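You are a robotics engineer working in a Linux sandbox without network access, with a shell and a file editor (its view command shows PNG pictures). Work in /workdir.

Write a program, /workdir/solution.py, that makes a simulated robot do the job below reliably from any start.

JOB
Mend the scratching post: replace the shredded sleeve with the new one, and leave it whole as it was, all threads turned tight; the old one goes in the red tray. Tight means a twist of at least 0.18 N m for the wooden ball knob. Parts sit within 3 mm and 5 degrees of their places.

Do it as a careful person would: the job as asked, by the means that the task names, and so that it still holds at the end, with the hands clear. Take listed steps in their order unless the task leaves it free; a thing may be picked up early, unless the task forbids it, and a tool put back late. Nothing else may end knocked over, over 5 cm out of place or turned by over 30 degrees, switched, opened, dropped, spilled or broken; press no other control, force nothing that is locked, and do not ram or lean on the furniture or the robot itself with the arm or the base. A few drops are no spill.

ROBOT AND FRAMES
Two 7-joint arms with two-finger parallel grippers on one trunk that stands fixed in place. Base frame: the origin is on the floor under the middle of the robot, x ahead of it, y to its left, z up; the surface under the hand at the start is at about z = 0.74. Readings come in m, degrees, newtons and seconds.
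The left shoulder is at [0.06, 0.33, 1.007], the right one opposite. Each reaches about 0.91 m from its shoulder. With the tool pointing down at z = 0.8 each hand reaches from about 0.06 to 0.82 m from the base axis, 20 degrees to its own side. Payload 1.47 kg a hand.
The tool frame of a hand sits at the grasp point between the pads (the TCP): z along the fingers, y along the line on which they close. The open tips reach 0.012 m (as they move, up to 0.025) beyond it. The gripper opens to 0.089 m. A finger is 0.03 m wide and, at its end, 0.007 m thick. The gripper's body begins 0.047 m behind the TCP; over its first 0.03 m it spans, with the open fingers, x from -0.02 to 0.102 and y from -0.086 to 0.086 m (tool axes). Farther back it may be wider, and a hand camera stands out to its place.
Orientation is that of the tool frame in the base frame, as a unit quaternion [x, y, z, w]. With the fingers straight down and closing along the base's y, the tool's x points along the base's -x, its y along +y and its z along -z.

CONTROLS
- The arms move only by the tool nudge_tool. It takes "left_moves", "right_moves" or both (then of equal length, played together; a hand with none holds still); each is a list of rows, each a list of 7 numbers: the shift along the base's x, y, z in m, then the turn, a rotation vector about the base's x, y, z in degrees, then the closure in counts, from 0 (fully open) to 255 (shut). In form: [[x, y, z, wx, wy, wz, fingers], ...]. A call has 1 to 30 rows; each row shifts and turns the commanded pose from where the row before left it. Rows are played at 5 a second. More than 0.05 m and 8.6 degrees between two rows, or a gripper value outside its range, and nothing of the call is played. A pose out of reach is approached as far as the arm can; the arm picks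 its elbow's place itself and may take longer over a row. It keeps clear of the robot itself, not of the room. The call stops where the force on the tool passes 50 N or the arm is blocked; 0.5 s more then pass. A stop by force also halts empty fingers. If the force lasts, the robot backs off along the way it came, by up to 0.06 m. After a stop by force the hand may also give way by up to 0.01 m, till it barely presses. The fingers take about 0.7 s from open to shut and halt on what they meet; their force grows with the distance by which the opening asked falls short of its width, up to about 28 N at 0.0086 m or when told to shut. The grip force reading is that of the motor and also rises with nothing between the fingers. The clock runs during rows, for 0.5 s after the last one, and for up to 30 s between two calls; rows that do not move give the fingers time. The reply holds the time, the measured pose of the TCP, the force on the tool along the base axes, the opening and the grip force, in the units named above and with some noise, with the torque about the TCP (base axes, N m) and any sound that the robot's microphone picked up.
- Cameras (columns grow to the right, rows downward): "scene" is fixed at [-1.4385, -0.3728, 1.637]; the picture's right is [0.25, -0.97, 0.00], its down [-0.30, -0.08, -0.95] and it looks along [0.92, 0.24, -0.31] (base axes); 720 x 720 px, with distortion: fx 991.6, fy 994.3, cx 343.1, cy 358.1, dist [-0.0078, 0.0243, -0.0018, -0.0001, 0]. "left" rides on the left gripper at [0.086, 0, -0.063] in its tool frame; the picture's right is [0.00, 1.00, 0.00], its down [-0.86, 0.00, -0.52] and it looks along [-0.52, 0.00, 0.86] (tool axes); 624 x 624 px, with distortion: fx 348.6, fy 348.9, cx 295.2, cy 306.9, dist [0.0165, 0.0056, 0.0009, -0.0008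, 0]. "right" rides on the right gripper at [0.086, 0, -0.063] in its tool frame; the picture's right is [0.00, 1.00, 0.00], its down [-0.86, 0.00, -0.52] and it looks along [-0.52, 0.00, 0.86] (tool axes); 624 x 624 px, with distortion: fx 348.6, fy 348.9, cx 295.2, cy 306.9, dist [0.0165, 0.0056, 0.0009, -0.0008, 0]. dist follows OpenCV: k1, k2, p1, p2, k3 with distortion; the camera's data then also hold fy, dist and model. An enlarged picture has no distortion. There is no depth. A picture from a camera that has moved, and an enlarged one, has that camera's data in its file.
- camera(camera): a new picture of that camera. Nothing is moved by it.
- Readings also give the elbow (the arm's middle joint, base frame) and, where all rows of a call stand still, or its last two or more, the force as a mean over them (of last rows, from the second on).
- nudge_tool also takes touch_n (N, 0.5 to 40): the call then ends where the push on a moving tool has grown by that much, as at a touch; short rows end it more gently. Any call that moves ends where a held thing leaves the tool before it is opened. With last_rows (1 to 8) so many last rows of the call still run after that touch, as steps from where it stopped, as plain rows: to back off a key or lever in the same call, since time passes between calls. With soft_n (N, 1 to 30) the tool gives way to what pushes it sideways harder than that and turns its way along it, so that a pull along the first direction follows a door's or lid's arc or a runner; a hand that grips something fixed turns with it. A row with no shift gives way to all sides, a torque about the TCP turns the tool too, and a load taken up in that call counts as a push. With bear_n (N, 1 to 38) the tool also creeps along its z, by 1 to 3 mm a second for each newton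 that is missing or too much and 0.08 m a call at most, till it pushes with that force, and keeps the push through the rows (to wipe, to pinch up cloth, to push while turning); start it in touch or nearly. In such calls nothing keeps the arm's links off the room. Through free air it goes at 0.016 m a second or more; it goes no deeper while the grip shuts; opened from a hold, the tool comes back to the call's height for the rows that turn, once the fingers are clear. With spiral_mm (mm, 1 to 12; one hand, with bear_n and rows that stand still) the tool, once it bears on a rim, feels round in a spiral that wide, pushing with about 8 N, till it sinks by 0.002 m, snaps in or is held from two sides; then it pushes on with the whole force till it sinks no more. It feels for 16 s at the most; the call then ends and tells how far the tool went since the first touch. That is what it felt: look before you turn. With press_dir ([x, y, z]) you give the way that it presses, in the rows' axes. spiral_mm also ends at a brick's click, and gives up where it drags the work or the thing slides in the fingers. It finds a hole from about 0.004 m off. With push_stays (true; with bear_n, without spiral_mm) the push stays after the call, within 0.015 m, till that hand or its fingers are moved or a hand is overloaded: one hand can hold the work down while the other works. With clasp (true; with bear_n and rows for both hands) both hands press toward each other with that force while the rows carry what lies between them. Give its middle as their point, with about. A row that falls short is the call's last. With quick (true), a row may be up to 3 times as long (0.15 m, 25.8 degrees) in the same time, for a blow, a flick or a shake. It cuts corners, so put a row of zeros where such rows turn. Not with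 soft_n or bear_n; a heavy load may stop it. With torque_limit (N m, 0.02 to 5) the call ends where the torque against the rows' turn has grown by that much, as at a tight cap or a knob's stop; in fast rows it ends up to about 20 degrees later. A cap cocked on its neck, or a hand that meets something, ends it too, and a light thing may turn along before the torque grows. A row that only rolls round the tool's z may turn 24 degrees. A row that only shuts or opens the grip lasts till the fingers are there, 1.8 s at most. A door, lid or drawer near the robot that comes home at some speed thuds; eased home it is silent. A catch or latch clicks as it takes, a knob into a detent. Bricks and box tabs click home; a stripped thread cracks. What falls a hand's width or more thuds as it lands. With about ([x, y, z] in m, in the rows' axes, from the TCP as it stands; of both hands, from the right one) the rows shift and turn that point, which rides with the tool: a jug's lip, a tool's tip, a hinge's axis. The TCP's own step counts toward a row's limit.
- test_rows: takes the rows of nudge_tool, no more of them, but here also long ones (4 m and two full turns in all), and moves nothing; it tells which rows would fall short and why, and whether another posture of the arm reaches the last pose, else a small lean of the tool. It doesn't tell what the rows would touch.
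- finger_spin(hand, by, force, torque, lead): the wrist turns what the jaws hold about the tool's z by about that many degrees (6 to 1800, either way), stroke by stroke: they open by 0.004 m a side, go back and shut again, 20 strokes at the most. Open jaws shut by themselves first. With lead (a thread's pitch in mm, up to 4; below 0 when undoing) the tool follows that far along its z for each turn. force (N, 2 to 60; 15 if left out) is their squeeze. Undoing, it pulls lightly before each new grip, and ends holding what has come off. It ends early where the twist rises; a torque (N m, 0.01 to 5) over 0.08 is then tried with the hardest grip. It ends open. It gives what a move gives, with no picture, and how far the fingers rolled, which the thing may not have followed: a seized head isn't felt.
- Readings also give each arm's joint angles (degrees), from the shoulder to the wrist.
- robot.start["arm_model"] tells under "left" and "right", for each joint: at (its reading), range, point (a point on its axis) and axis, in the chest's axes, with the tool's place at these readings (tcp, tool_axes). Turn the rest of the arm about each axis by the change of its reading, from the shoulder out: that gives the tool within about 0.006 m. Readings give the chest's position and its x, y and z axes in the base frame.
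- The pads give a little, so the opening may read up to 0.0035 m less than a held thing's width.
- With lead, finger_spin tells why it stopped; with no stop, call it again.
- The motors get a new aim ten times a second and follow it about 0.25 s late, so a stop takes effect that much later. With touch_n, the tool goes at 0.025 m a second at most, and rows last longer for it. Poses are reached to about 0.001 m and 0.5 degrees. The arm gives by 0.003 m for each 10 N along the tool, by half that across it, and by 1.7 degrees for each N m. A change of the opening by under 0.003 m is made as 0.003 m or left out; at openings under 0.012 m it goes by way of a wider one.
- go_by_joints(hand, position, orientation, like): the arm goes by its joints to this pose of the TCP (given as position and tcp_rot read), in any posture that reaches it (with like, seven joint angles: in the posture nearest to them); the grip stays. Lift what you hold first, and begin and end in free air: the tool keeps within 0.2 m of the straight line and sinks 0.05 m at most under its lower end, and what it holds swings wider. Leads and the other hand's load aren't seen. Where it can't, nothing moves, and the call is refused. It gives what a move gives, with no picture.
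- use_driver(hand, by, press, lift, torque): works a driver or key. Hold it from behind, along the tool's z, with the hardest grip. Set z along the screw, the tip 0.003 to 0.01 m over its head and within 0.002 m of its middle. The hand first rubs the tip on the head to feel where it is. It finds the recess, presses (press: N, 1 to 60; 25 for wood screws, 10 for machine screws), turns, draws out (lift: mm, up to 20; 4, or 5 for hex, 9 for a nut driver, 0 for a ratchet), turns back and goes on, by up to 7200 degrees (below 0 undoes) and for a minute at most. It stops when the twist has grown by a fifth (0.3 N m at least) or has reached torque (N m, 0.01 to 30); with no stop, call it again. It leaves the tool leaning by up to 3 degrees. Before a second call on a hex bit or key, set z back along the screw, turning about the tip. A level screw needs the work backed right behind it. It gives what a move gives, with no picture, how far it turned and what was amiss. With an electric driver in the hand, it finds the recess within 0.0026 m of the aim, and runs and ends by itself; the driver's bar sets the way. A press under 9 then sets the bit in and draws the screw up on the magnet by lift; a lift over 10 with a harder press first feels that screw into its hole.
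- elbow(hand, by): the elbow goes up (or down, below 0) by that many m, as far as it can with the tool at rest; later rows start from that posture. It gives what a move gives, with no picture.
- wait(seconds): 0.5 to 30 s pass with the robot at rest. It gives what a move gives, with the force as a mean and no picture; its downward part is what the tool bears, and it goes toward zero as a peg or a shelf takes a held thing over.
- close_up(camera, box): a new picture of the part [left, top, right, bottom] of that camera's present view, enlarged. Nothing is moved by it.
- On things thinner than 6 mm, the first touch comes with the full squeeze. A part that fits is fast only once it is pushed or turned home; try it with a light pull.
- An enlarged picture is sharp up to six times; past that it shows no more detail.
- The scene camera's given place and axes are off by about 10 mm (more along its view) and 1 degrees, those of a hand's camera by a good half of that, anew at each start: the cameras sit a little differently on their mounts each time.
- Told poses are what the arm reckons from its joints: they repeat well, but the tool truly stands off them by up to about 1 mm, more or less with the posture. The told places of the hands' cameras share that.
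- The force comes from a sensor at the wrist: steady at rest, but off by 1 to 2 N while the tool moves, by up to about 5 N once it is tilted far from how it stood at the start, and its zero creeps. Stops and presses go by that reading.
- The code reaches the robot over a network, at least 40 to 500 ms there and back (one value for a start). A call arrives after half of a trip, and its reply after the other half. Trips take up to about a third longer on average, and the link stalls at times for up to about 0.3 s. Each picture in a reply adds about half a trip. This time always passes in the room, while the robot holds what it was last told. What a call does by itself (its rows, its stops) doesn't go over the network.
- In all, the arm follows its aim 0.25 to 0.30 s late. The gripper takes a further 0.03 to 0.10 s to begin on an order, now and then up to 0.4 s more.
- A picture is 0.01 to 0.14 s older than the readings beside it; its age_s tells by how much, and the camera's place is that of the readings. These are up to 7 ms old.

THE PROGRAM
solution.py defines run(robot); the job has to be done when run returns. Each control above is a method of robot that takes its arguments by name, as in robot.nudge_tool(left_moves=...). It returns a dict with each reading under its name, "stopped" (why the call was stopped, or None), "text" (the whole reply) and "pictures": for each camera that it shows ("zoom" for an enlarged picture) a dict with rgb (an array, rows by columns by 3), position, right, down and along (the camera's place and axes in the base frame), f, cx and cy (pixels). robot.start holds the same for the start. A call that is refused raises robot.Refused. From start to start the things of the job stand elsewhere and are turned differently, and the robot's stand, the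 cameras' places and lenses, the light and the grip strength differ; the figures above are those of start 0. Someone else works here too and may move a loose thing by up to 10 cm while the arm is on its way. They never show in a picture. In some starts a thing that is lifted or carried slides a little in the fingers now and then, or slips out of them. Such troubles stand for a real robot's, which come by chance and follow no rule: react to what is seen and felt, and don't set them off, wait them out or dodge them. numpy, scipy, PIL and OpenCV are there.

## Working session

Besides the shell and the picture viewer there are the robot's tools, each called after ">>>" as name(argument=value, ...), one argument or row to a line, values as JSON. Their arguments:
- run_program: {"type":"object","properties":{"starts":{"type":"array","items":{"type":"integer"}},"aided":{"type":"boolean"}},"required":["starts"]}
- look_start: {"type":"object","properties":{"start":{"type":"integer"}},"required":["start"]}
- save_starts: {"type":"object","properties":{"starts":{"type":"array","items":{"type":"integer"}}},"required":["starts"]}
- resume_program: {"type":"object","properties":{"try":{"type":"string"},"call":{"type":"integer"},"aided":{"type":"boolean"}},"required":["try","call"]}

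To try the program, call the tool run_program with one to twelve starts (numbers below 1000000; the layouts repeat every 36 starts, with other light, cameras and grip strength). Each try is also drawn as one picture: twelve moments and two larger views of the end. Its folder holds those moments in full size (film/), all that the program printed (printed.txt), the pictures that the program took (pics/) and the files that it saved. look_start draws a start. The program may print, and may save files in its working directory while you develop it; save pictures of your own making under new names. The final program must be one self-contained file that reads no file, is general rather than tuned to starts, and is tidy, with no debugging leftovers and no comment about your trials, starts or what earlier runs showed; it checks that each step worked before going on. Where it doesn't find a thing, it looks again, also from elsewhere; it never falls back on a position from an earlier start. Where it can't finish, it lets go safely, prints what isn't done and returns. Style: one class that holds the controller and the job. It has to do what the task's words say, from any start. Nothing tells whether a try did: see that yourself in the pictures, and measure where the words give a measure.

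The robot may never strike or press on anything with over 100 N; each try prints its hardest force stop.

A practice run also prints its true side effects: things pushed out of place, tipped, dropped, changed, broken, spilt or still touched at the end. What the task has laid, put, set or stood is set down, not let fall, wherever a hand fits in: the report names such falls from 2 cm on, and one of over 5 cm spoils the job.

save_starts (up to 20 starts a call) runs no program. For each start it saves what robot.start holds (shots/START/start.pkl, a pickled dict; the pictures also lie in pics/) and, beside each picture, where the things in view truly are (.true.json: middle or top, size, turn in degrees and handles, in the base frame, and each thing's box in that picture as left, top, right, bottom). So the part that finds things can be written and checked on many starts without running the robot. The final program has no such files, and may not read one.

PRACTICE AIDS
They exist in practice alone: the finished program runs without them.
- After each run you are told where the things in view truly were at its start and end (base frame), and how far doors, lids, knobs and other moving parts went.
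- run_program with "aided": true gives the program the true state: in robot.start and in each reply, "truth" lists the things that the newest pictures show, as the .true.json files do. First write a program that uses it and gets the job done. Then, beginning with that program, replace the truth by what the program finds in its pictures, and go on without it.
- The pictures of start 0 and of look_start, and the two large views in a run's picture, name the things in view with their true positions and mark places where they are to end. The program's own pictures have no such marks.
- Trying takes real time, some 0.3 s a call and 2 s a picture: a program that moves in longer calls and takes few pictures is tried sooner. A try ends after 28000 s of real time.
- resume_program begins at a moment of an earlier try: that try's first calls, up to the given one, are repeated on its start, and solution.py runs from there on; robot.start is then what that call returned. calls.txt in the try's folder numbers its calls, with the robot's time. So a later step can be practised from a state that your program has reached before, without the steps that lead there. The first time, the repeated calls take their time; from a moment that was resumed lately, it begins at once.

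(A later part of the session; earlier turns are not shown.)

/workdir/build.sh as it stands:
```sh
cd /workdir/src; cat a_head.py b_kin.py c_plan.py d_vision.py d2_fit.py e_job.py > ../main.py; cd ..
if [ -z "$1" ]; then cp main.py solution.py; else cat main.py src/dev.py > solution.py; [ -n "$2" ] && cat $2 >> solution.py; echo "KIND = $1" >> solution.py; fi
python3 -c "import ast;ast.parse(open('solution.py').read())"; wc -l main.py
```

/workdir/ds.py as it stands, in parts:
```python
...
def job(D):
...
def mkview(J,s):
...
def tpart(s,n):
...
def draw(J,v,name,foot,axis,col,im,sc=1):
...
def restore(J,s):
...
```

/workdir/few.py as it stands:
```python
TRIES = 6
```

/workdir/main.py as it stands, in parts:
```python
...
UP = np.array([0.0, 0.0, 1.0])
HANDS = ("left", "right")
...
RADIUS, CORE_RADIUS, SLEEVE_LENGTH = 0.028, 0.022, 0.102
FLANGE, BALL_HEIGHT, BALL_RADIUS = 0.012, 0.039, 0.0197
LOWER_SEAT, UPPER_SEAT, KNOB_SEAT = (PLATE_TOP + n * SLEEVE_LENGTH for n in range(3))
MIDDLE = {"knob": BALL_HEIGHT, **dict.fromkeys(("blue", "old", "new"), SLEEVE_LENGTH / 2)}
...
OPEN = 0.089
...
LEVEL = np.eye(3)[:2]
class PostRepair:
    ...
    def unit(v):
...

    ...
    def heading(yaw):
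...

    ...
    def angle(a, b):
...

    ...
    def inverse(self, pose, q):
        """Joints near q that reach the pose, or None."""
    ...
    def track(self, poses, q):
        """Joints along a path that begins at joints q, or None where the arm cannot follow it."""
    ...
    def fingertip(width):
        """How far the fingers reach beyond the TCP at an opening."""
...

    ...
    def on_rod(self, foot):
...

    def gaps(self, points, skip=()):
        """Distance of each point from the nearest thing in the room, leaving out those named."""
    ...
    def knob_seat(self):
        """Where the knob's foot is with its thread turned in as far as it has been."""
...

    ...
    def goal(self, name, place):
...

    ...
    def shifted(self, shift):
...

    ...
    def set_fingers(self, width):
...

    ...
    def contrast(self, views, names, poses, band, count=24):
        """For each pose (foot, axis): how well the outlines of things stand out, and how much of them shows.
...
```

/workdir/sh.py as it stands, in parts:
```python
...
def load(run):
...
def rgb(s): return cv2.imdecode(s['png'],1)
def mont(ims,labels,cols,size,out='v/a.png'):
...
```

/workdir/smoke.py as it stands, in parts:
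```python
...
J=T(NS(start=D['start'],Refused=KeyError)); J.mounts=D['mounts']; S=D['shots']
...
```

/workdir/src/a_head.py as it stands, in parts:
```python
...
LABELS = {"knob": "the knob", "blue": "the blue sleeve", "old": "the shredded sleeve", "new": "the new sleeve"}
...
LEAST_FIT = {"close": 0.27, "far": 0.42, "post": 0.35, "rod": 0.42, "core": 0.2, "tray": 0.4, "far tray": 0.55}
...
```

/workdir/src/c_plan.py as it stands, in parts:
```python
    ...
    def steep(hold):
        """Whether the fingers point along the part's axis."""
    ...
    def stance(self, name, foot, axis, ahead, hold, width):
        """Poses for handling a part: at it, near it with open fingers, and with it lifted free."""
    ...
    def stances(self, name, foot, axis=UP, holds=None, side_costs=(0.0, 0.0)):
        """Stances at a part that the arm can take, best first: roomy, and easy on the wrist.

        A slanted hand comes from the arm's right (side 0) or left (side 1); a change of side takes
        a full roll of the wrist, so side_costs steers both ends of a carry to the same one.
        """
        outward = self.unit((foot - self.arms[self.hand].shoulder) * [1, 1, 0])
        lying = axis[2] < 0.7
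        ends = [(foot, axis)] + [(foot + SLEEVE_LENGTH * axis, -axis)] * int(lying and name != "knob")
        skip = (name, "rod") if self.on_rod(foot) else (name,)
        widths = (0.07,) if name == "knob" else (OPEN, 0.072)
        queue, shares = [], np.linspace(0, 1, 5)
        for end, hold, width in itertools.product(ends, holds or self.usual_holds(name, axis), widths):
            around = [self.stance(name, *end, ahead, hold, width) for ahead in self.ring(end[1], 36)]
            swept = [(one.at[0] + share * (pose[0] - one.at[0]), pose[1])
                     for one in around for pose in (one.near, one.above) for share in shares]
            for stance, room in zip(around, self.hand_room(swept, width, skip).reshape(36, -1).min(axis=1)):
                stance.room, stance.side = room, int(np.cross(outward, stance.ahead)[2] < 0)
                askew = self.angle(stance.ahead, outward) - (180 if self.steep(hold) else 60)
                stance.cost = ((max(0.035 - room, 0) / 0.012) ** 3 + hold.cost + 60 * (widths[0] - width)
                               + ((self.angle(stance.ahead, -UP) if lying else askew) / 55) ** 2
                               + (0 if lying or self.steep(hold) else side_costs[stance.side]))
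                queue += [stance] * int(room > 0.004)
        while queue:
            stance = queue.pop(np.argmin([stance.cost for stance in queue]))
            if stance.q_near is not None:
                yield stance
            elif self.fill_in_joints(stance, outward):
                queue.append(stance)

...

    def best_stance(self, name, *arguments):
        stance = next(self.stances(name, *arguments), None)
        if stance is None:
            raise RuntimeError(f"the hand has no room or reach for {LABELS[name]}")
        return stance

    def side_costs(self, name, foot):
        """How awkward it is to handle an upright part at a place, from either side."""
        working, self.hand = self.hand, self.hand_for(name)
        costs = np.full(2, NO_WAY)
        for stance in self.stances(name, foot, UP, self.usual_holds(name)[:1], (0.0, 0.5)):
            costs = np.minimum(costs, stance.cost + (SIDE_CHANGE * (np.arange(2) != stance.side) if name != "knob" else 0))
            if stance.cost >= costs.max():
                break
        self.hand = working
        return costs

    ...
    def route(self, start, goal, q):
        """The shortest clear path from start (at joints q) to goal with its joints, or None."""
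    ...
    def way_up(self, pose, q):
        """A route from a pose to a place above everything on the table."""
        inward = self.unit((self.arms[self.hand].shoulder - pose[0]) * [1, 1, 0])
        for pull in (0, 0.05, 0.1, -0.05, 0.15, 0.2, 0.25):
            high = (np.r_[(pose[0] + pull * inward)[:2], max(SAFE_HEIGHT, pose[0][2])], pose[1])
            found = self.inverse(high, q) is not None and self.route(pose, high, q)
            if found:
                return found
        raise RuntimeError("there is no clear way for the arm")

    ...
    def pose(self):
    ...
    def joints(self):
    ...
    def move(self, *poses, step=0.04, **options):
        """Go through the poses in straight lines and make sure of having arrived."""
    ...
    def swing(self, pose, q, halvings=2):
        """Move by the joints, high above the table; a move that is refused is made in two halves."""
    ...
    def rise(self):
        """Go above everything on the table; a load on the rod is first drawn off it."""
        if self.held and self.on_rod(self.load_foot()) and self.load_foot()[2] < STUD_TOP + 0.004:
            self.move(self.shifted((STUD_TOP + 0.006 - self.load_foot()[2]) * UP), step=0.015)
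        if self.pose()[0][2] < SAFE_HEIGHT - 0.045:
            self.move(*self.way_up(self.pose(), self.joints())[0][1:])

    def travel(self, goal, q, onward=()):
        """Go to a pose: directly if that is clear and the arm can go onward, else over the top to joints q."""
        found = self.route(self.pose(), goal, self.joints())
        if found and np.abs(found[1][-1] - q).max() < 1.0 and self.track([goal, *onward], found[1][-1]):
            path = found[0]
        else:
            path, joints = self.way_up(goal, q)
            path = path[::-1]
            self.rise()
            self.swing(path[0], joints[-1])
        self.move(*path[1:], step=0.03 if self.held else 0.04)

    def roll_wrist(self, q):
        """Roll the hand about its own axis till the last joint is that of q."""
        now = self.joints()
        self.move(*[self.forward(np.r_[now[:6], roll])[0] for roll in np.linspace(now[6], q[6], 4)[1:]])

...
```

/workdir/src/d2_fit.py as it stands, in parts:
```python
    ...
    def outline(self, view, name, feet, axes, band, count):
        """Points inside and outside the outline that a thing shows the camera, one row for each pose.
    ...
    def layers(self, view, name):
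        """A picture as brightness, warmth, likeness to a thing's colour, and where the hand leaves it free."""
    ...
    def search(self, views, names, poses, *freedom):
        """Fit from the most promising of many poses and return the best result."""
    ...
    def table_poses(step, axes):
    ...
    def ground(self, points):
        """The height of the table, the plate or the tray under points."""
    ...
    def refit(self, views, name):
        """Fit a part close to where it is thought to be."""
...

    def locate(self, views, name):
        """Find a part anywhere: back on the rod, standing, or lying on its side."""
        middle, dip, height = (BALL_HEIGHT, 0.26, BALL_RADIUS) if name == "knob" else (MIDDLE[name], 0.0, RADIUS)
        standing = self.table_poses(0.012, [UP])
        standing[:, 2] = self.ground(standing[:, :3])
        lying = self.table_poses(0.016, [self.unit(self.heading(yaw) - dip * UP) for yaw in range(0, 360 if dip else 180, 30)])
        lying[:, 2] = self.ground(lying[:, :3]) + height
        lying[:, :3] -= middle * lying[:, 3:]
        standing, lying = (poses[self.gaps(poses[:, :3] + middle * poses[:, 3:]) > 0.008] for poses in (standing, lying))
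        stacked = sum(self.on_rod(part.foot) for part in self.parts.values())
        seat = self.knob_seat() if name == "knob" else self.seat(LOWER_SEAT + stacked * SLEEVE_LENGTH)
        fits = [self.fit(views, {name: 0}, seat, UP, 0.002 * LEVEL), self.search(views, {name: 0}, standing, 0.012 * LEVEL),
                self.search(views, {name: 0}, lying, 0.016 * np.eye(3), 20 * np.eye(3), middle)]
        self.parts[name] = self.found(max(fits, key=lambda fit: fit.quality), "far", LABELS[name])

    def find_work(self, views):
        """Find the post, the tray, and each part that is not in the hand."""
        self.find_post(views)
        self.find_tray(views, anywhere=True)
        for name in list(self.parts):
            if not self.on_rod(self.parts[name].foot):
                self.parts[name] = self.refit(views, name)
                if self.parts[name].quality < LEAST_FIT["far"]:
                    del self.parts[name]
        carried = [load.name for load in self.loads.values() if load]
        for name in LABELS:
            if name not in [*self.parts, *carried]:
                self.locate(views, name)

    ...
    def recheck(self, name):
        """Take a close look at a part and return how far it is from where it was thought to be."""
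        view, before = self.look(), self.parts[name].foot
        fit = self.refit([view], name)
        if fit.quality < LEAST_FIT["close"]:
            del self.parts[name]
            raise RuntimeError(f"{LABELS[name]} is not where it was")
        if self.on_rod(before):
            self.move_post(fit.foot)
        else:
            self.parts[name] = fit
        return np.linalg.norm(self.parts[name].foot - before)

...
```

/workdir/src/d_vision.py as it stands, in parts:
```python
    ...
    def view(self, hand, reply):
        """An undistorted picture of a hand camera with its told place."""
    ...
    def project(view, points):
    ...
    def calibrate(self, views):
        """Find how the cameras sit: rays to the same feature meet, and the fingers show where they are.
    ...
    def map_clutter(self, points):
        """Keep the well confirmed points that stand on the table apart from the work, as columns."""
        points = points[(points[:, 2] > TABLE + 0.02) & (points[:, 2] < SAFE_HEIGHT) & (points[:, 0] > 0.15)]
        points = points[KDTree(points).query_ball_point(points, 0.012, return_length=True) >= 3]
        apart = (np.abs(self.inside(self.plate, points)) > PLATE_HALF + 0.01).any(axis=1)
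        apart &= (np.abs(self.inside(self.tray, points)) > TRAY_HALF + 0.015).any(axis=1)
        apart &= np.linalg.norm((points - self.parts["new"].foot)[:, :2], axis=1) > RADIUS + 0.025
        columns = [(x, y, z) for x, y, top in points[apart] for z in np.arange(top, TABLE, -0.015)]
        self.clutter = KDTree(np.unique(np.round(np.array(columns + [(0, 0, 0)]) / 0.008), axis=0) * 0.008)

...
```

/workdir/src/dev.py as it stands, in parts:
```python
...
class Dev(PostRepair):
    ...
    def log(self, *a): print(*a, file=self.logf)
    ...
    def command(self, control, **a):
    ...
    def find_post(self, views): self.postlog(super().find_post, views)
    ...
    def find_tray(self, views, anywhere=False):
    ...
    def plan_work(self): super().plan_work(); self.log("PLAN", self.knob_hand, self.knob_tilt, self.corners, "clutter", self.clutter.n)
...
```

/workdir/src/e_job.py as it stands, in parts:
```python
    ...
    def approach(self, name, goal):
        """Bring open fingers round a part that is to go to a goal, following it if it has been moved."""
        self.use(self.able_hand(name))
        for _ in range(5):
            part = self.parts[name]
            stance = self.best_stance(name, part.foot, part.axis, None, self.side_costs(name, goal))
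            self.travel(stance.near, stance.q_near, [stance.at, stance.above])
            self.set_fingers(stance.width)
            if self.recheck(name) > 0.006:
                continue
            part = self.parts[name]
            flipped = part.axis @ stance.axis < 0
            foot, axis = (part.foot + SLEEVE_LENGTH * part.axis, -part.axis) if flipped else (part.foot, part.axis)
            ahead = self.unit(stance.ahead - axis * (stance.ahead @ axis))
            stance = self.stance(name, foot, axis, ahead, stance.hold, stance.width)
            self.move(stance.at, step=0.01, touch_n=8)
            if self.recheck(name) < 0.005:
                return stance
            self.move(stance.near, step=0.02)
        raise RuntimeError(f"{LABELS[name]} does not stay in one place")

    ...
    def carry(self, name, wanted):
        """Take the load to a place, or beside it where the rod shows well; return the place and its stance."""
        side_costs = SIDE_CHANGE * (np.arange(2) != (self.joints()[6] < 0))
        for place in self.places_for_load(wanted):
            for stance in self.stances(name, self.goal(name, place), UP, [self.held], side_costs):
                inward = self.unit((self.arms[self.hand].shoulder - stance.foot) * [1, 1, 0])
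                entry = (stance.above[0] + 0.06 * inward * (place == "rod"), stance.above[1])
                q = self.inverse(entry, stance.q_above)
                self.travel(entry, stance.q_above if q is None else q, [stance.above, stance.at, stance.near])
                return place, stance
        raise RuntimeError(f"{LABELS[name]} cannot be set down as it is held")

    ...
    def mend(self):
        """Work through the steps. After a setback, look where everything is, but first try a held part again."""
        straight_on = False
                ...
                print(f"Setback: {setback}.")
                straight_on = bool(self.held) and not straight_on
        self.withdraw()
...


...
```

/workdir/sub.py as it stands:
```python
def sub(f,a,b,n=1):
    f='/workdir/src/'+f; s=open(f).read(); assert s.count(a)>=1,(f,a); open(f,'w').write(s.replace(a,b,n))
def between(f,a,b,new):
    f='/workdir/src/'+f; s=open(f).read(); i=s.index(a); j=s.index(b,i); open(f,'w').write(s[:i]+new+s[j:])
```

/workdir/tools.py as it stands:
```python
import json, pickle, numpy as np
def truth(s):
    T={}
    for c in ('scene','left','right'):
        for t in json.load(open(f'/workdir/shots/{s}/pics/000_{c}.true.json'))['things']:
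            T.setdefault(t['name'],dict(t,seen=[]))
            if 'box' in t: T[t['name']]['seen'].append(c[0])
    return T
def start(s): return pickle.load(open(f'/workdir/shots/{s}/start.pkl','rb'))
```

```bash
cd /workdir && cp -r src src_bak2 && python3 - <<'EOF'
from sub import *
sub('c_plan.py','''        """A route from a pose to a place above everything on the table."""''','''        """A route from a pose to a place above everything on the table, or None."""''')
sub('c_plan.py','''                return found
        raise RuntimeError("there is no clear way for the arm")''','''                return found
        return None''')
sub('c_plan.py','''            self.move(*self.way_up(self.pose(), self.joints())[0][1:])''','''            found = self.way_up(self.pose(), self.joints())
            if not found:
                raise RuntimeError("there is no clear way up for the arm")
            self.move(*found[0][1:])''')
between('c_plan.py','    def travel(','    def roll_wrist','''    def travel(self, goal, q, onward):
        """Go to a pose: directly if the arm can go onward from there, else over the top to joints q.

        Returns False, without having moved, if there is no clear way.
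        """
        found = self.route(self.pose(), goal, self.joints())
        if found and np.abs(found[1][-1] - q).max() < 1.0 and self.track([goal, *onward], found[1][-1]):
            path = found[0]
        else:
            found = self.way_up(goal, q)
            if not found:
                return False
            path = found[0][::-1]
            self.rise()
            self.swing(path[0], found[1][-1])
        self.move(*path[1:], step=0.03 if self.held else 0.04)
        return True

''')
between('c_plan.py','    def best_stance(','    def side_costs','')
sub('c_plan.py','''                               + (0 if lying or self.steep(hold) else side_costs[stance.side]))''','''                               + (0 if lying or self.steep(hold) else side_costs[stance.side])
                               + 2 * sum(self.angle(stance.ahead, ahead) < 25 for ahead in failed))''')
sub('c_plan.py','''        queue, shares = [], np.linspace(0, 1, 5)''','''        failed = [stance.ahead for stance in self.failed_stances if np.linalg.norm(stance.foot - foot) < 0.02]
        queue, shares = [], np.linspace(0, 1, 5)''')
sub('c_plan.py','best first: roomy, and easy on the wrist.','best first: roomy, easy on the wrist, and not yet failed.')
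sub('a_head.py','''        self.clutter = KDTree''','''        self.last_stance, self.failed_stances = None, []
        self.clutter = KDTree''')
sub('e_job.py','''            stance = self.best_stance(name, part.foot, part.axis, None, self.side_costs(name, goal))
            self.travel(stance.near, stance.q_near, [stance.at, stance.above])
''','''            for stance in self.stances(name, part.foot, part.axis, None, self.side_costs(name, goal)):
                self.last_stance = stance
                if self.travel(stance.near, stance.q_near, [stance.at, stance.above]):
                    break
            else:
                raise RuntimeError(f"the hand has no room or reach for {LABELS[name]}")
''')
sub('e_job.py','''                q = self.inverse(entry, stance.q_above)
                self.travel(entry, stance.q_above if q is None else q, [stance.above, stance.at, stance.near])
                return place, stance''','''                q, self.last_stance = self.inverse(entry, stance.q_above), stance
                if self.travel(entry, stance.q_above if q is None else q, [stance.above, stance.at, stance.near]):
                    return place, stance''')
sub('e_job.py','''                straight_on = bool(self.held) and not straight_on''','''                self.failed_stances += [self.last_stance] if self.last_stance else []
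                straight_on, self.last_stance = bool(self.held) and not straight_on, None''')
sub('d2_fit.py' if 'def locate' in open('src/d2_fit.py').read() else 'd_vision.py','''        standing, lying = (poses[self.gaps(poses[:, :3] + middle * poses[:, 3:]) > 0.008] for poses in (standing, lying))''','''        standing, lying = (poses[self.gaps(poses[:, :3] + middle * poses[:, 3:], [name]) > 0.008] for poses in (standing, lying))''')
sub('d2_fit.py','''        self.parts[name] = self.found(max(fits, key=lambda fit: fit.quality), "far", LABELS[name])''','''        return self.found(max(fits, key=lambda fit: fit.quality), "far", LABELS[name])''')
sub('d2_fit.py','''                self.locate(views, name)''','''                self.parts[name] = self.locate(views, name)''')
sub('d2_fit.py','''        fit = self.refit([view], name)
        if fit.quality < LEAST_FIT["close"]:''','''        fit = self.refit([view], name)
        if fit.quality < LEAST_FIT["far"] and not self.on_rod(before):
            with suppress(RuntimeError):
                fit = self.locate([view], name)
        if fit.quality < LEAST_FIT["close"]:''')
EOF
bash build.sh Dev few.py; cat smoke.py; cat > t7.py <<'EOF'
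from ds import *
import time
D=load('024_start0'); J=job(D)
for i in (25,26,27,28):
    s=D['shots'][i]; restore(J,s); v=mkview(J,s); t=time.process_time()
    try: f=J.locate([v],'new'); print(i,s['stack'][-3:],f.quality,(f.foot-tpart(s,'new').foot)*1e3,f.axis,time.process_time()-t)
    except RuntimeError as e: print(i,e)
EOF
OMP_NUM_THREADS=1 python3 t7.py
```

```text
1192 main.py
import sys,os; from sh import *
src=open('solution.py').read(); exec(src)
from types import SimpleNamespace as NS
import ds
D=load('020_start43'); os.chdir('/tmp')
class T(KIND):
    def view(self,*a): return None
    def look(self): return self.v
J=T(NS(start=D['start'],Refused=KeyError)); J.mounts=D['mounts']; S=D['shots']
for i,f in ((11,lambda:J.recheck('knob')),(24,lambda:J.find_tray([J.check_load()])),(29,lambda:J.find_rod([J.check_load()])),(42,lambda:J.find_rod([J.check_load()])),(47,lambda:J.find_work([ds.mkview(J,s) for s in S[42:47]]))):
    ds.restore(J,S[i-1]); J.truth=S[i-1]['truth']; J.v=ds.mkview(J,S[i-1]); f()
print(open('log.txt').read())
25 ['recheck', 'recheck', 'look'] 0.7176613211631775 [319.96  294.935  37.101] [ 0.873  0.478 -0.099] 0.8735381329999999
26 ['recheck', 'recheck', 'look'] 0.7498247027397156 [322.979 295.826  33.203] [ 0.87  0.48 -0.11] 0.874941792
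27 ['recheck', 'recheck', 'look'] 0.7230498194694519 [ 0.437 -0.185  0.   ] [0. 0. 1.] 0.8267496109999999
28 ['recheck', 'recheck', 'look'] 0.7331945896148682 [ 0.183 -0.014  0.   ] [0. 0. 1.] 0.8481058209999999
```

```bash
cd /workdir && cat > t7.py <<'EOF'
from ds import *
import time
D=load('024_start0'); J=job(D); ims=[]
for i in (25,26,27):
    s=D['shots'][i]; restore(J,s); v=mkview(J,s); t=time.process_time()
    f=J.locate([v],'new'); im=v.rgb.copy(); draw(J,v,'new',f.foot,f.axis,(0,255,0),im); ims.append(im)
    print(J.contrast([v],{'new':0},np.r_[f.foot,f.axis][None],0.003), J.contrast([v],{'new':0},np.r_[tpart(s,'new').foot,UP][None],0.003))
mont(ims,['','',''],3,420)
EOF
OMP_NUM_THREADS=1 python3 t7.py
```

```text
(array([0.718]), array([1.])) (array([0.695]), array([1.]))
(array([0.75]), array([1.])) (array([0.682]), array([1.]))
(array([0.723]), array([1.])) (array([0.72]), array([1.]))
```

View /workdir/v/a.png

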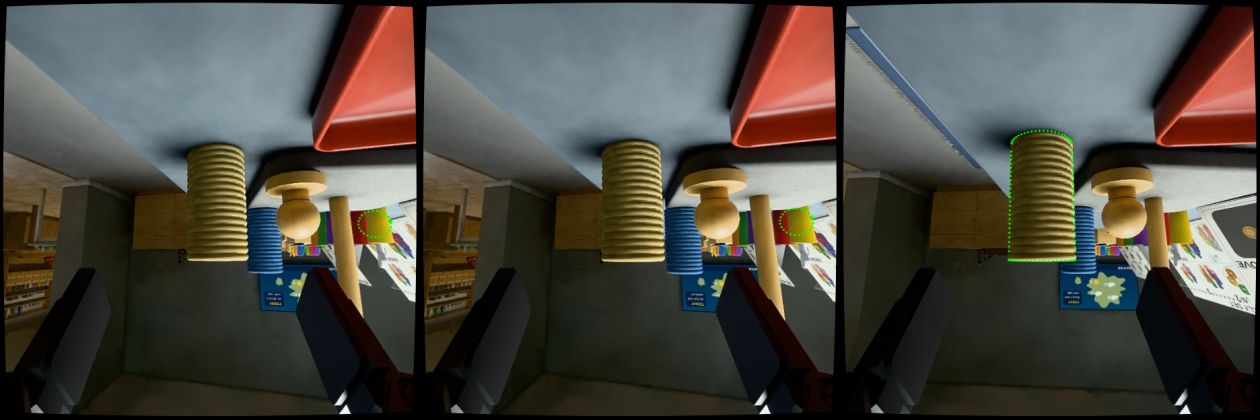

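```bash
cd /workdir && python3 - <<'EOF'
from sub import *
between('d2_fit.py','    def locate(','    def find_work','''    def find_standing(self, views, name, around=np.zeros(3), reach=np.inf):
        """The best fit of a part standing on free ground within reach of a place."""
        poses = self.table_poses(0.012, [UP])
        poses[:, 2] = self.ground(poses[:, :3])
        free = self.gaps(poses[:, :3] + MIDDLE[name] * UP, [name]) > 0.008
        close = np.linalg.norm(poses[:, :3] - around, axis=1) < reach
        return self.search(views, {name: 0}, poses[free & close], 0.012 * LEVEL)

    def find_lying(self, views, name):
        """The best fit of a part lying on its side on free ground."""
        dip, height = (0.26, BALL_RADIUS) if name == "knob" else (0.0, RADIUS)
        poses = self.table_poses(0.016, [self.unit(self.heading(yaw) - dip * UP) for yaw in range(0, 360 if dip else 180, 30)])
        poses[:, 2] = self.ground(poses[:, :3]) + height
        poses = poses[self.gaps(poses[:, :3]) > 0.008]
        poses[:, :3] -= MIDDLE[name] * poses[:, 3:]
        return self.search(views, {name: 0}, poses, 0.016 * np.eye(3), 20 * np.eye(3), MIDDLE[name])

    def locate(self, views, name):
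        """Find a part anywhere: back on the rod, standing or lying."""
        stacked = sum(self.on_rod(part.foot) for part in self.parts.values())
        seat = self.knob_seat() if name == "knob" else self.seat(LOWER_SEAT + stacked * SLEEVE_LENGTH)
        fits = [self.fit(views, {name: 0}, seat, UP, 0.002 * LEVEL), self.find_standing(views, name), self.find_lying(views, name)]
        self.parts[name] = self.found(max(fits, key=lambda fit: fit.quality), "far", LABELS[name])

''')
sub('d2_fit.py','''                self.parts[name] = self.locate(views, name)''','''                self.locate(views, name)''')
sub('d2_fit.py','''            with suppress(RuntimeError):
                fit = self.locate([view], name)
''','''            nearby = self.find_standing([view], name, before, 0.13)
            fit = nearby if nearby.quality > LEAST_FIT["far"] else fit
''')
EOF
bash build.sh Dev few.py; cat > t7.py <<'EOF'
from ds import *
import time
D=load('024_start0'); J=job(D)
for i in (25,26,27,28):
    s=D['shots'][i]; restore(J,s); v=mkview(J,s); t=time.process_time()
    f=J.find_standing([v],'new',J.parts['new'].foot,0.13); print(i,s['stack'][-3:],f.quality,(f.foot-tpart(s,'new').foot)*1e3,f.axis,time.process_time()-t)
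EOF
OMP_NUM_THREADS=1 python3 t7.py
cat > x3.py <<'EOF'
TRIES = 8
class X(Dev):
    """simulated drops"""
    def __init__(self, robot):
        super().__init__(robot)
        k = int(round(robot.start["left_position"][0] * 1e4)) + int(round(robot.start["right_position"][1] * 1e4))
        self.case = CASES.get(round(robot.start["left_position"][0], 2)) or [("knob", "corner"), ("blue", "corner"), ("old", "tray"), ("new", "rod"), ("blue", "rod"), ("knob", "rod")][k % 6]
        self.log("CASE", self.case)
    def aim(self, name, place, stance):
        if self.case == (name, place) and place == "rod":
            self.case = None; self.set_fingers(OPEN); self.held = None; self.command("wait", seconds=2); raise RuntimeError("SIMULATED DROP")
        return super().aim(name, place, stance)
    def carry(self, name, wanted):
        if self.case == (name, wanted) and wanted != "rod":
            self.case = None
            self.move(self.shifted(0.07 * self.unit((self.goal(name, wanted) - self.pose()[0]) * [1, 1, 0])))
            self.set_fingers(OPEN); self.held = None; self.command("wait", seconds=2); raise RuntimeError("SIMULATED DROP")
        return super().carry(name, wanted)
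CASES = {}
EOF
python3 - <<'EOF'
from tools import *
for s in range(36):
    S=start(s); k=int(round(S["left_position"][0]*1e4))+int(round(S["right_position"][1]*1e4)); print(s,k%6,end=' | ')
EOF
```

```text
1201 main.py
25 ['recheck', 'recheck', 'look'] 0.6944024562835693 [ 0.417 -0.094  0.   ] [0. 0. 1.] 0.13766014299999996
26 ['recheck', 'recheck', 'look'] 0.6817724704742432 [ 0.168 -0.027  0.   ] [0. 0. 1.] 0.134756973
27 ['recheck', 'recheck', 'look'] 0.7230498194694519 [ 0.437 -0.185  0.   ] [0. 0. 1.] 0.12414867600000001
28 ['recheck', 'recheck', 'look'] 0.7331945896148682 [ 0.183 -0.014  0.   ] [0. 0. 1.] 0.12909626099999993
0 2 | 1 4 | 2 2 | 3 3 | 4 2 | 5 4 | 6 3 | 7 5 | 8 1 | 9 3 | 10 3 | 11 5 | 12 1 | 13 4 | 14 3 | 15 4 | 16 5 | 17 5 | 18 4 | 19 2 | 20 2 | 21 2 | 22 4 | 23 2 | 24 1 | 25 0 | 26 3 | 27 3 | 28 3 | 29 1 | 30 5 | 31 3 | 32 3 | 33 5 | 34 4 | 35 4 | 
```

```bash
cd /workdir && bash build.sh X x3.py && OMP_NUM_THREADS=1 python3 smoke.py | cut -c1-200
```

```text
1201 main.py
CASE ('blue', 'corner')
   V recheck #0 knob moved 0.7 err [-0.1 0.0 0.5] tilt 0.0/0 knob:0.55
   V load #0 old shift [-1.2 -0.0 2.1] err [-10.9 -257.0 316.2] tilt 50.0/0 old:0.71 old:0.69
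   V tray #0 1 err [-0.3 -2.2] yaw 1.5 tray:0.81
   V load #0 new shift [0.3 0.0 -0.3] err [-165.0 -106.1 105.6] tilt 48.0/0 new:0.90 new:0.89
   V post #0 1 err [-0.0 0.4] yaw 1.0 rod:0.80
   V load #0 knob shift [0.2 -0.0 0.7] err [-155.3 -106.8 143.1] tilt 0.7/0 knob:0.62 knob:0.63
   V post #0 1 err [0.6 0.3] yaw 1.0 core:0.93
   V post #0 5 err [1.0 1.3] yaw 1.0 new+blue:0.58
   V tray #0 5 err [0.2 -0.6] yaw 0.6 tray:0.79
   V work [('old', 'err [-0.2 -0.0 0.0] tilt 0.0/0'), ('new', 'err [0.0 0.3 0.0] tilt 0.0/0'), ('blue', 'err [1.0 1.3 0.0] tilt 0.0/0')] old:0.50 cpu 1
```

>>> run_program(
  starts=[25,8,24,19,20,26,27,35,7,11],
  aided=true,
)

```text
start 25: the simulator could not run this start; take another

start 8: the program did not end by itself; ended at 48 s after 26 calls; force stops 0; side effects: none; picture: runs/025_start8/film.png
truly, at the start (base frame, m): scratching post base middle [0.566, 0.093, 0.861], turned 0.0 degrees; new sleeve middle [0.396, -0.088, 0.791], turned -15.0 degrees; blue sleeve middle [0.566, 0.093, 0.917], turned 0.0 degrees; wooden ball knob middle [0.566, 0.093, 0.997], turned 0.0 degrees; shredded sleeve middle [0.566, 0.093, 0.815], turned 0.0 degrees; post scrap top [0.35, 0.088, 0.744], turned 8.0 degrees
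truly, at the end (base frame, m): scratching post base middle [0.566, 0.093, 0.861], turned 0.0 degrees; new sleeve middle [0.396, -0.088, 0.791], turned -15.0 degrees; blue sleeve middle [0.566, 0.093, 0.917], turned 0.0 degrees; wooden ball knob middle [0.566, 0.093, 0.997], turned 0.0 degrees; shredded sleeve middle [0.566, 0.093, 0.815], turned 0.0 degrees; post scrap top [0.35, 0.088, 0.744], turned 8.0 degrees; leaflet middle [0.476, 0.436, 0.873], turned 19.0 degrees

start 24: the simulator could not run this start; take another

start 19: the simulator could not run this start; take another

start 20: the program ran to its end; ended at 908 s after 286 calls; force stops 0; side effects: none; picture: runs/025_start20/film.png
truly, at the start (base frame, m): scratching post base middle [0.585, 0.016, 0.861], turned -2.0 degrees; new sleeve middle [0.307, -0.115, 0.791], turned 88.0 degrees; blue sleeve middle [0.585, 0.016, 0.917], turned -2.0 degrees; wooden ball knob middle [0.585, 0.016, 0.997], turned -2.0 degrees; shredded sleeve middle [0.585, 0.016, 0.815], turned -2.0 degrees; post scrap top [0.371, 0.027, 0.744], turned 8.0 degrees
truly, at the end (base frame, m): scratching post base middle [0.583, 0.015, 0.861], turned -1.0 degrees; new sleeve middle [0.583, 0.016, 0.815], turned 87.0 degrees; blue sleeve middle [0.584, 0.015, 0.917], turned -11.0 degrees; wooden ball knob middle [0.583, 0.015, 0.997], turned -51.0 degrees; shredded sleeve middle [0.372, 0.028, 0.795], turned 36.0 degrees; post scrap top [0.371, 0.027, 0.744], turned 8.0 degrees
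Setback: SIMULATED DROP.
The post is mended.

start 26: the simulator could not run this start; take another

start 27: the simulator could not run this start; take another

start 35: the simulator could not run this start; take another

start 7: the program ran to its end; ended at 957 s after 388 calls; force stops 0; side effects: none; picture: runs/025_start7/film.png
truly, at the start (base frame, m): scratching post base middle [0.62, -0.148, 0.861], turned -21.0 degrees; new sleeve middle [0.38, -0.21, 0.791], turned -147.0 degrees; blue sleeve middle [0.62, -0.148, 0.917], turned -21.0 degrees; wooden ball knob middle [0.62, -0.148, 0.997], turned -21.0 degrees; shredded sleeve middle [0.62, -0.148, 0.815], turned -21.0 degrees; post scrap top [0.405, -0.013, 0.744], turned -11.0 degrees; red tray middle [0.405, -0.013, 0.752], turned -11.0 degrees
truly, at the end (base frame, m): scratching post base middle [0.619, -0.148, 0.861], turned -21.0 degrees; new sleeve middle [0.62, -0.147, 0.815], turned -177.0 degrees; blue sleeve middle [0.619, -0.148, 0.917], turned 0.0 degrees; wooden ball knob middle [0.551, -0.168, 0.793], turned -57.0 degrees; shredded sleeve middle [0.407, -0.015, 0.795], turned 19.0 degrees; post scrap top [0.405, -0.013, 0.744], turned -11.0 degrees
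Setback: SIMULATED DROP.
Setback: the hand has no room or reach for the knob.
Setback: the hand has no room or reach for the knob.
Setback: the hand has no room or reach for the knob.
Setback: the hand has no room or reach for the knob.
Setback: the hand has no room or reach for the knob.
Setback: the hand has no room or reach for the knob.
Setback: the hand has no room or reach for the knob.
Not done: bringing the knob to the rod, tightening the knob.

start 11: the simulator could not run this start; take another
```

```bash
cd /workdir; ls runs | grep 025; grep -n "PRINT\|V work\|PICK\|PUT\|CASE" runs/025_start20/log.txt | cut -c1-330; grep -n "PRINT\|V work\|PICK\|PUT\|CASE" runs/025_start7/log.txt | cut -c1-400 | head -22; tail -3 runs/025_start8/log.txt; cat runs/025_start8/printed.txt
```

```text
025_start11
025_start19
025_start20
025_start24
025_start25
025_start26
025_start27
025_start35
025_start7
025_start8
1:CASE ('old', 'tray')
14:   V work [('old', 'err [-0.9 -0.0 0.0] tilt 0.0/0'), ('blue', 'err [-0.9 -0.0 0.0] tilt 0.0/0'), ('knob', 'err [-0.9 -0.0 0.5] tilt 0.0/0'), ('new', 'err [-0.9 -1.3 0.0] tilt 0.0/0')] new:0.03 new:0.79 new:0.24 new:0.18 new:0.18 new:0.36 new:0.35 new:0.34 new:0.25 cpu 15
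16:PICK knob
42:PUT knob corner
51:PICK blue
66:PUT blue corner
75:PICK old
88:PUT old tray
91:PRINT Setback: SIMULATED DROP.
92:    def put(self, name, place): self.log("PUT", name, place); super().put(name, place)
112:   V work [('new', 'err [-0.8 -1.5 0.0] tilt 0.0/0'), ('knob', 'err [-0.4 -1.0 0.5] tilt 0.0/0'), ('blue', 'err [-0.5 0.3 0.0] tilt 0.0/0'), ('old', 'err [-1.2 -1.6 0.0] tilt 0.0/0')] new:0.78 knob:0.57 blue:0.55 old:0.05 old:0.56 old:0.24 old:0.20 old:0.16 old:0.29 old:0.30 old:0.26 old:0.30 cpu 7
113:PICK old
126:PUT old tray
137:PICK new
151:PUT new rod
172:PICK blue
186:PUT blue rod
199:PICK knob
214:PUT knob rod
251:PRINT The post is mended.
1:CASE ('knob', 'rod')
14:   V work [('old', 'err [-0.0 0.3 0.0] tilt 0.0/0'), ('blue', 'err [-0.0 0.3 0.0] tilt 0.0/0'), ('knob', 'err [-0.0 0.3 0.5] tilt 0.0/0'), ('new', 'err [0.1 -0.2 0.0] tilt 0.0/0')] new:0.01 new:0.80 new:0.26 new:0.21 new:0.17 new:0.39 new:0.26 new:0.38 new:0.29 cpu 15
16:PICK knob
43:PUT knob corner
52:PICK blue
64:PUT blue corner
73:PICK old
87:PUT old tray
97:PICK new
108:PUT new rod
126:PICK blue
140:PUT blue rod
154:PICK knob
165:PUT knob rod
168:PRINT Setback: SIMULATED DROP.
169:    def put(self, name, place): self.log("PUT", name, place); super().put(name, place)
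189:   V work [('old', 'err [-0.4 1.1 0.0] tilt 0.0/0'), ('new', 'err [0.2 0.4 0.0] tilt 0.0/0'), ('blue', 'err [1.2 1.4 0.0] tilt 0.0/0'), ('knob', 'err [0.6 1.0 0.5] tilt 0.0/0')] old:0.56 knob:0.15 knob:0.58 knob:0.29 knob:0.19 knob:0.22 knob:0.39 knob:0.35 knob:0.34 knob:0.35 cpu 7
190:PICK knob
191:PRINT Setback: the hand has no room or reach for the knob.
193:    def pick(self, name, goal): self.log("PICK", name); super().pick(name, goal)
211:   V work [('old', 'err [0.2 1.1 0.0] tilt 0.0/0'), ('new', 'err [-0.0 0.7 0.0] tilt 0.0/0'), ('blue', 'err [1.0 1.7 0.0] tilt 0.0/0'), ('knob', 'err [0.6 0.9 0.5] tilt 0.0/0')] old:0.53 knob:0.57 cpu 1
212:PICK knob
   V post #10 10 err [-0.5 0.7] yaw 0.0 old+blue+knob:0.00 old+blue+knob:0.50 old+blue+knob:0.19 old+blue+knob:0.28 old+blue+knob:0.10
   V tray #10 10 err [-1.3 0.6] yaw 0.3 tray:0.00 tray:0.80 tray:0.80 tray:0.23 tray:0.39
   V work [('old', 'err [-0.5 0.7 0.0] tilt 0.0/0'), ('blue', 'err [-0.5 0.7 0.0] tilt 0.0/0'), ('knob', 'err [-0.5 0.7 0.5] tilt 0.0/0'), ('new', 'err [-1.3 0.2 0.0] tilt 0.0/0')] new:0.01 new:0.77 new:0.21 new:0.21 new:0.20 new:0.32 new:0.33 new:0.24 new:0.26 cpu 15
```

View /workdir/runs/025_start7/film.png

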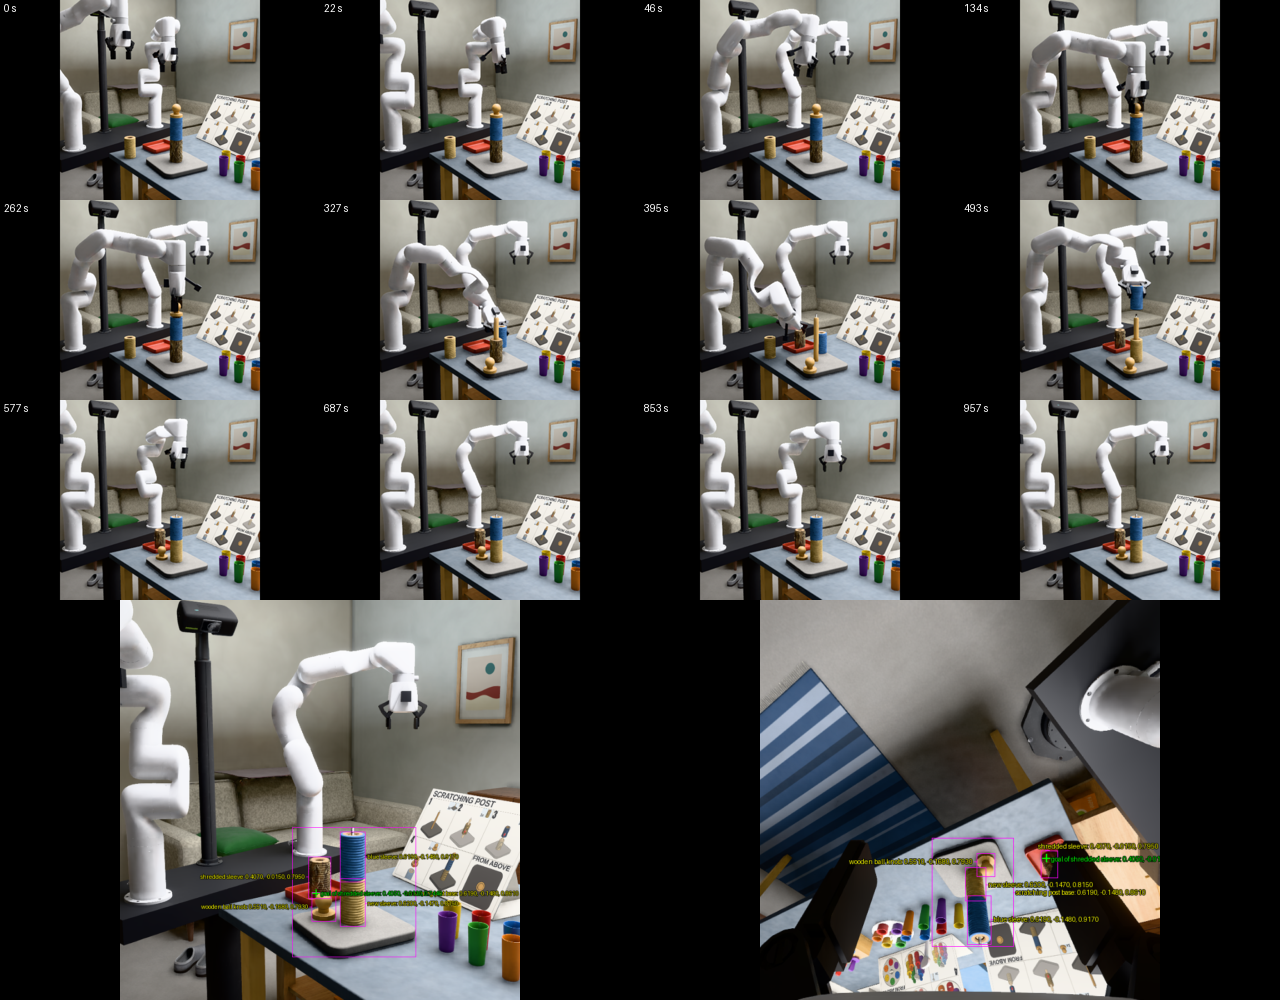

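```bash
cd /workdir && for s in 11 19 24 25 26 27 35 8; do echo "== $s: $(ls runs/025_start$s | tr '\n' ' ')"; tail -2 runs/025_start$s/log.txt 2>/dev/null | cut -c1-150; done; free -m; nproc; cat /sys/fs/cgroup/memory.max /sys/fs/cgroup/memory.peak /sys/fs/cgroup/memory.events 2>/dev/null; uptime; dmesg 2>/dev/null | tail -5
```

```text
== 11: log.txt pics printed.txt solution.py 
    47.1 r go_by_  p[0.4997, -0.1002, 1.15] F[0.1, 0.1, 0.0] w0.0887 q[35, 15, -3, 67, -8, 106, 130]  
    50.8 r go_by_  p[0.45, -0.2001, 1.1295] F[0.0, -0.2, 0.1] w0.0887 q[11, -24, 0, 118, 16, 73, 128]  
== 19: log.txt pics printed.txt solution.py 
   V post #10 10 err [-0.3 0.5] yaw 0.0 old+blue+knob:0.00 old+blue+knob:0.47 old+blue+knob:0.20 old+blue+knob:0.12 old+blue+knob:0.11
   V tray #10 10 err [-0.6 -0.2] yaw 0.4 tray:0.00 tray:0.76 tray:0.59 tray:0.27 tray:0.34
== 24: log.txt pics printed.txt solution.py 
    43.3 r go_by_  p[0.5002, -0.1001, 1.1498] F[0.0, -0.2, 0.4] w0.0889 q[34, 15, -2, 67, -9, 106, 130]  
    46.2 r go_by_  p[0.4501, -0.2003, 1.1299] F[0.2, -0.3, 0.3] w0.0889 q[10, -24, 0, 118, 16, 72, 127]  
== 25: log.txt pics printed.txt solution.py 
   V tray #10 10 err [-1.8 -1.0] yaw 0.2 tray:0.00 tray:0.80 tray:0.53 tray:0.80 tray:0.22
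   V work [('old', 'err [-0.1 -0.4 0.0] tilt 0.0/0'), ('blue', 'err [-0.1 -0.4 0.0] tilt 0.0/0'), ('knob', 'err [-0.1 -0.4 0.5] tilt 0.0/0'), ('new', 
== 26: log.txt pics printed.txt solution.py 
   V post #10 10 err [0.1 0.3] yaw 1.0 old+blue+knob:0.00 old+blue+knob:0.43 old+blue+knob:0.17 old+blue+knob:0.09 old+blue+knob:0.12
   V tray #10 10 err [-0.6 -0.3] yaw 0.3 tray:0.00 tray:0.80 tray:0.63 tray:0.27 tray:0.21
== 27: log.txt pics printed.txt solution.py 
   V post #10 10 err [0.2 0.1] yaw 2.0 old+blue+knob:0.00 old+blue+knob:0.47 old+blue+knob:0.18 old+blue+knob:0.10 old+blue+knob:0.12
   V tray #10 10 err [-0.6 -1.7] yaw -0.1 tray:0.00 tray:0.80 tray:0.80 tray:0.54 tray:0.23
== 35: log.txt pics printed.txt solution.py 
   V post #10 10 err [-0.2 -0.5] yaw 2.0 old+blue+knob:0.00 old+blue+knob:0.42 old+blue+knob:0.22 old+blue+knob:0.14 old+blue+knob:0.19
   V tray #10 10 err [-0.2 -1.0] yaw -0.4 tray:0.00 tray:0.77 tray:0.75 tray:0.23 tray:0.33
== 8: calls.txt film film.png log.txt pics printed.txt solution.py 
   V tray #10 10 err [-1.3 0.6] yaw 0.3 tray:0.00 tray:0.80 tray:0.80 tray:0.23 tray:0.39
   V work [('old', 'err [-0.5 0.7 0.0] tilt 0.0/0'), ('blue', 'err [-0.5 0.7 0.0] tilt 0.0/0'), ('knob', 'err [-0.5 0.7 0.5] tilt 0.0/0'), ('new', 'er
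               total        used        free      shared  buff/cache   available
Mem:            3984         306        3720          13         162        3678
Swap:              0           0           0
2
 23:24:23 up  2:36,  0 users,  load average: 0.00, 0.08, 1.52
```

```bash
cd /workdir && cat > prof.py <<'EOF'
from ds import *
import time,resource,cProfile,pstats
def mem(t): print(t,'peak MB',resource.getrusage(0).ru_maxrss//1024,'cpu %.1f'%time.process_time(),flush=True)
mem('import')
D=load(sys.argv[1]); S=D['shots'][:10]; D['shots']=None; J=job(D); J.mounts={h:np.zeros(6) for h in HANDS}; V=[mkview(J,s) for s in S]; mem('load')
pr=cProfile.Profile(); len(sys.argv)>2 and pr.enable()
P=J.calibrate(V); mem('calib'); J.find_post(V); mem('post'); J.find_tray(V,True); mem('tray'); J.locate(V,'new'); mem('new'); J.map_clutter(P); J.plan_work(); mem('plan')
print(J.plate,J.tray,J.parts['new'],J.corners)
if len(sys.argv)>2: pr.disable(); pstats.Stats(pr).sort_stats('tottime').print_stats(14)
EOF
OMP_NUM_THREADS=1 python3 prof.py 025_start20 p | cut -c1-190
```

```text
import peak MB 94 cpu 0.4
load peak MB 126 cpu 0.6
calib peak MB 216 cpu 2.9
post peak MB 405 cpu 8.3
tray peak MB 473 cpu 11.6
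new peak MB 571 cpu 19.2
plan peak MB 571 cpu 30.1
namespace(middle=array([0.584, 0.016, 0.   ]), yaw=np.float64(0.0)) namespace(middle=array([0.371, 0.026, 0.   ]), yaw=np.float64(8.213397649621871)) namespace(foot=array([ 0.306, -0.116,  0
         5818489 function calls (5818386 primitive calls) in 29.010 seconds

   Ordered by: internal time
   List reduced from 437 to 14 due to restriction <14>

   ncalls  tottime  percall  cumtime  percall filename:lineno(function)
     3350    5.890    0.002    6.413    0.002 <string>:674(outline)
     4338    3.604    0.001    3.604    0.001 <string>:573(project)
    81408    1.924    0.000    1.924    0.000 {method 'reduce' of 'numpy.ufunc' objects}
     6700    1.796    0.000    1.796    0.000 {remap}
      239    1.324    0.006   15.939    0.067 <string>:738(contrast)
    17740    1.024    0.000    1.205    0.000 <string>:120(forward)
       10    0.807    0.081    0.807    0.081 {method 'detectAndCompute' of 'cv2.Feature2D' objects}
     1151    0.806    0.001    6.326    0.005 <string>:213(gaps)
    98507    0.405    0.000    0.405    0.000 {method 'astype' of 'numpy.ndarray' objects}
      793    0.306    0.000    1.502    0.002 <string>:133(inverse)
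```

```bash
cd /workdir && python3 - <<'EOF'
from sub import *
between('d2_fit.py','    def layers(','    def contrast(','''    def layers(self, view, name):
        """A picture as bytes for brightness, warmth, likeness to a thing's colour, and where the hand leaves it free."""
        hidden = bool(view.load) and view.load.name != name
        key = (name if name in ("tray", "blue", "plate") else "wood", hidden)
        if key not in view.layers:
            smooth = cv2.GaussianBlur(view.rgb.astype(np.float32), (0, 0), 0.8)
            red, green, blue = np.log((smooth + 4) / (290 - smooth)).transpose(2, 0, 1)
            warmth = red - blue
            redness = np.clip((red - green - 0.55 * np.abs(warmth)) / 0.2 - 0.5, 0, 1) * np.clip(warmth / 0.3 - 0.7, 0, 1)
            likeness = {"tray": redness, "blue": np.clip(-warmth / 0.7 - 1, 0, 1), "plate": np.clip(warmth, -1, 0.8) + 0.5,
                        "wood": np.clip((warmth - 0.35) / 0.75, 0, 1) * (1 - redness)}[key[0]]
            free = cv2.erode(view.valid, np.ones((5, 5)), borderValue=0)
            (place, rot), tip, half = view.tool, self.fingertip(view.width) + 0.002, view.width / 2
            covers = [place + np.array([(x, side * y, z) for x in (-0.018, 0.018) for y, z in (
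                (half - 0.001, tip), (half + 0.012, tip), (half, -0.045), (half + 0.045, -0.045))]) @ rot.T for side in (-1, 1)]
            if hidden:
                covers.append(self.outline(view, view.load.name, (place + rot @ view.load.foot)[None],
                                           (rot @ view.load.axis)[None], 0.003, 12)[1, 0])
            for cover in covers:
                cv2.fillConvexPoly(free, cv2.convexHull(self.project(view, cover).astype(np.int32)), 0)
            view.layers[key] = np.clip(np.round(np.dstack([green, warmth, likeness, free]) / LAYER_STEPS), -127, 127).astype(np.int8)
        return view.layers[key]

''')
EOF
python3 - <<'EOF'
import cv2,numpy as np,time
a=np.zeros((624,624,4),np.int8); m=np.random.rand(2000,32,2).astype(np.float32)*600
for t in (np.int8,np.uint8,np.int16,np.float32):
    try:
        b=a.astype(t); t0=time.time(); [cv2.remap(b,m,None,cv2.INTER_LINEAR) for _ in range(50)]; print(t,time.time()-t0)
    except Exception as e: print(t,'no')
print(cv2.perspectiveTransform(np.ones((5,1,3),np.float32),np.random.rand(3,4)).shape, cv2.__version__)
EOF
```

```text
<class 'numpy.int8'> no
<class 'numpy.uint8'> 0.018180370330810547
<class 'numpy.int16'> 0.061391353607177734
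<class 'numpy.float32'> 0.0618586540222168
(5, 1, 2) 4.12.0
```

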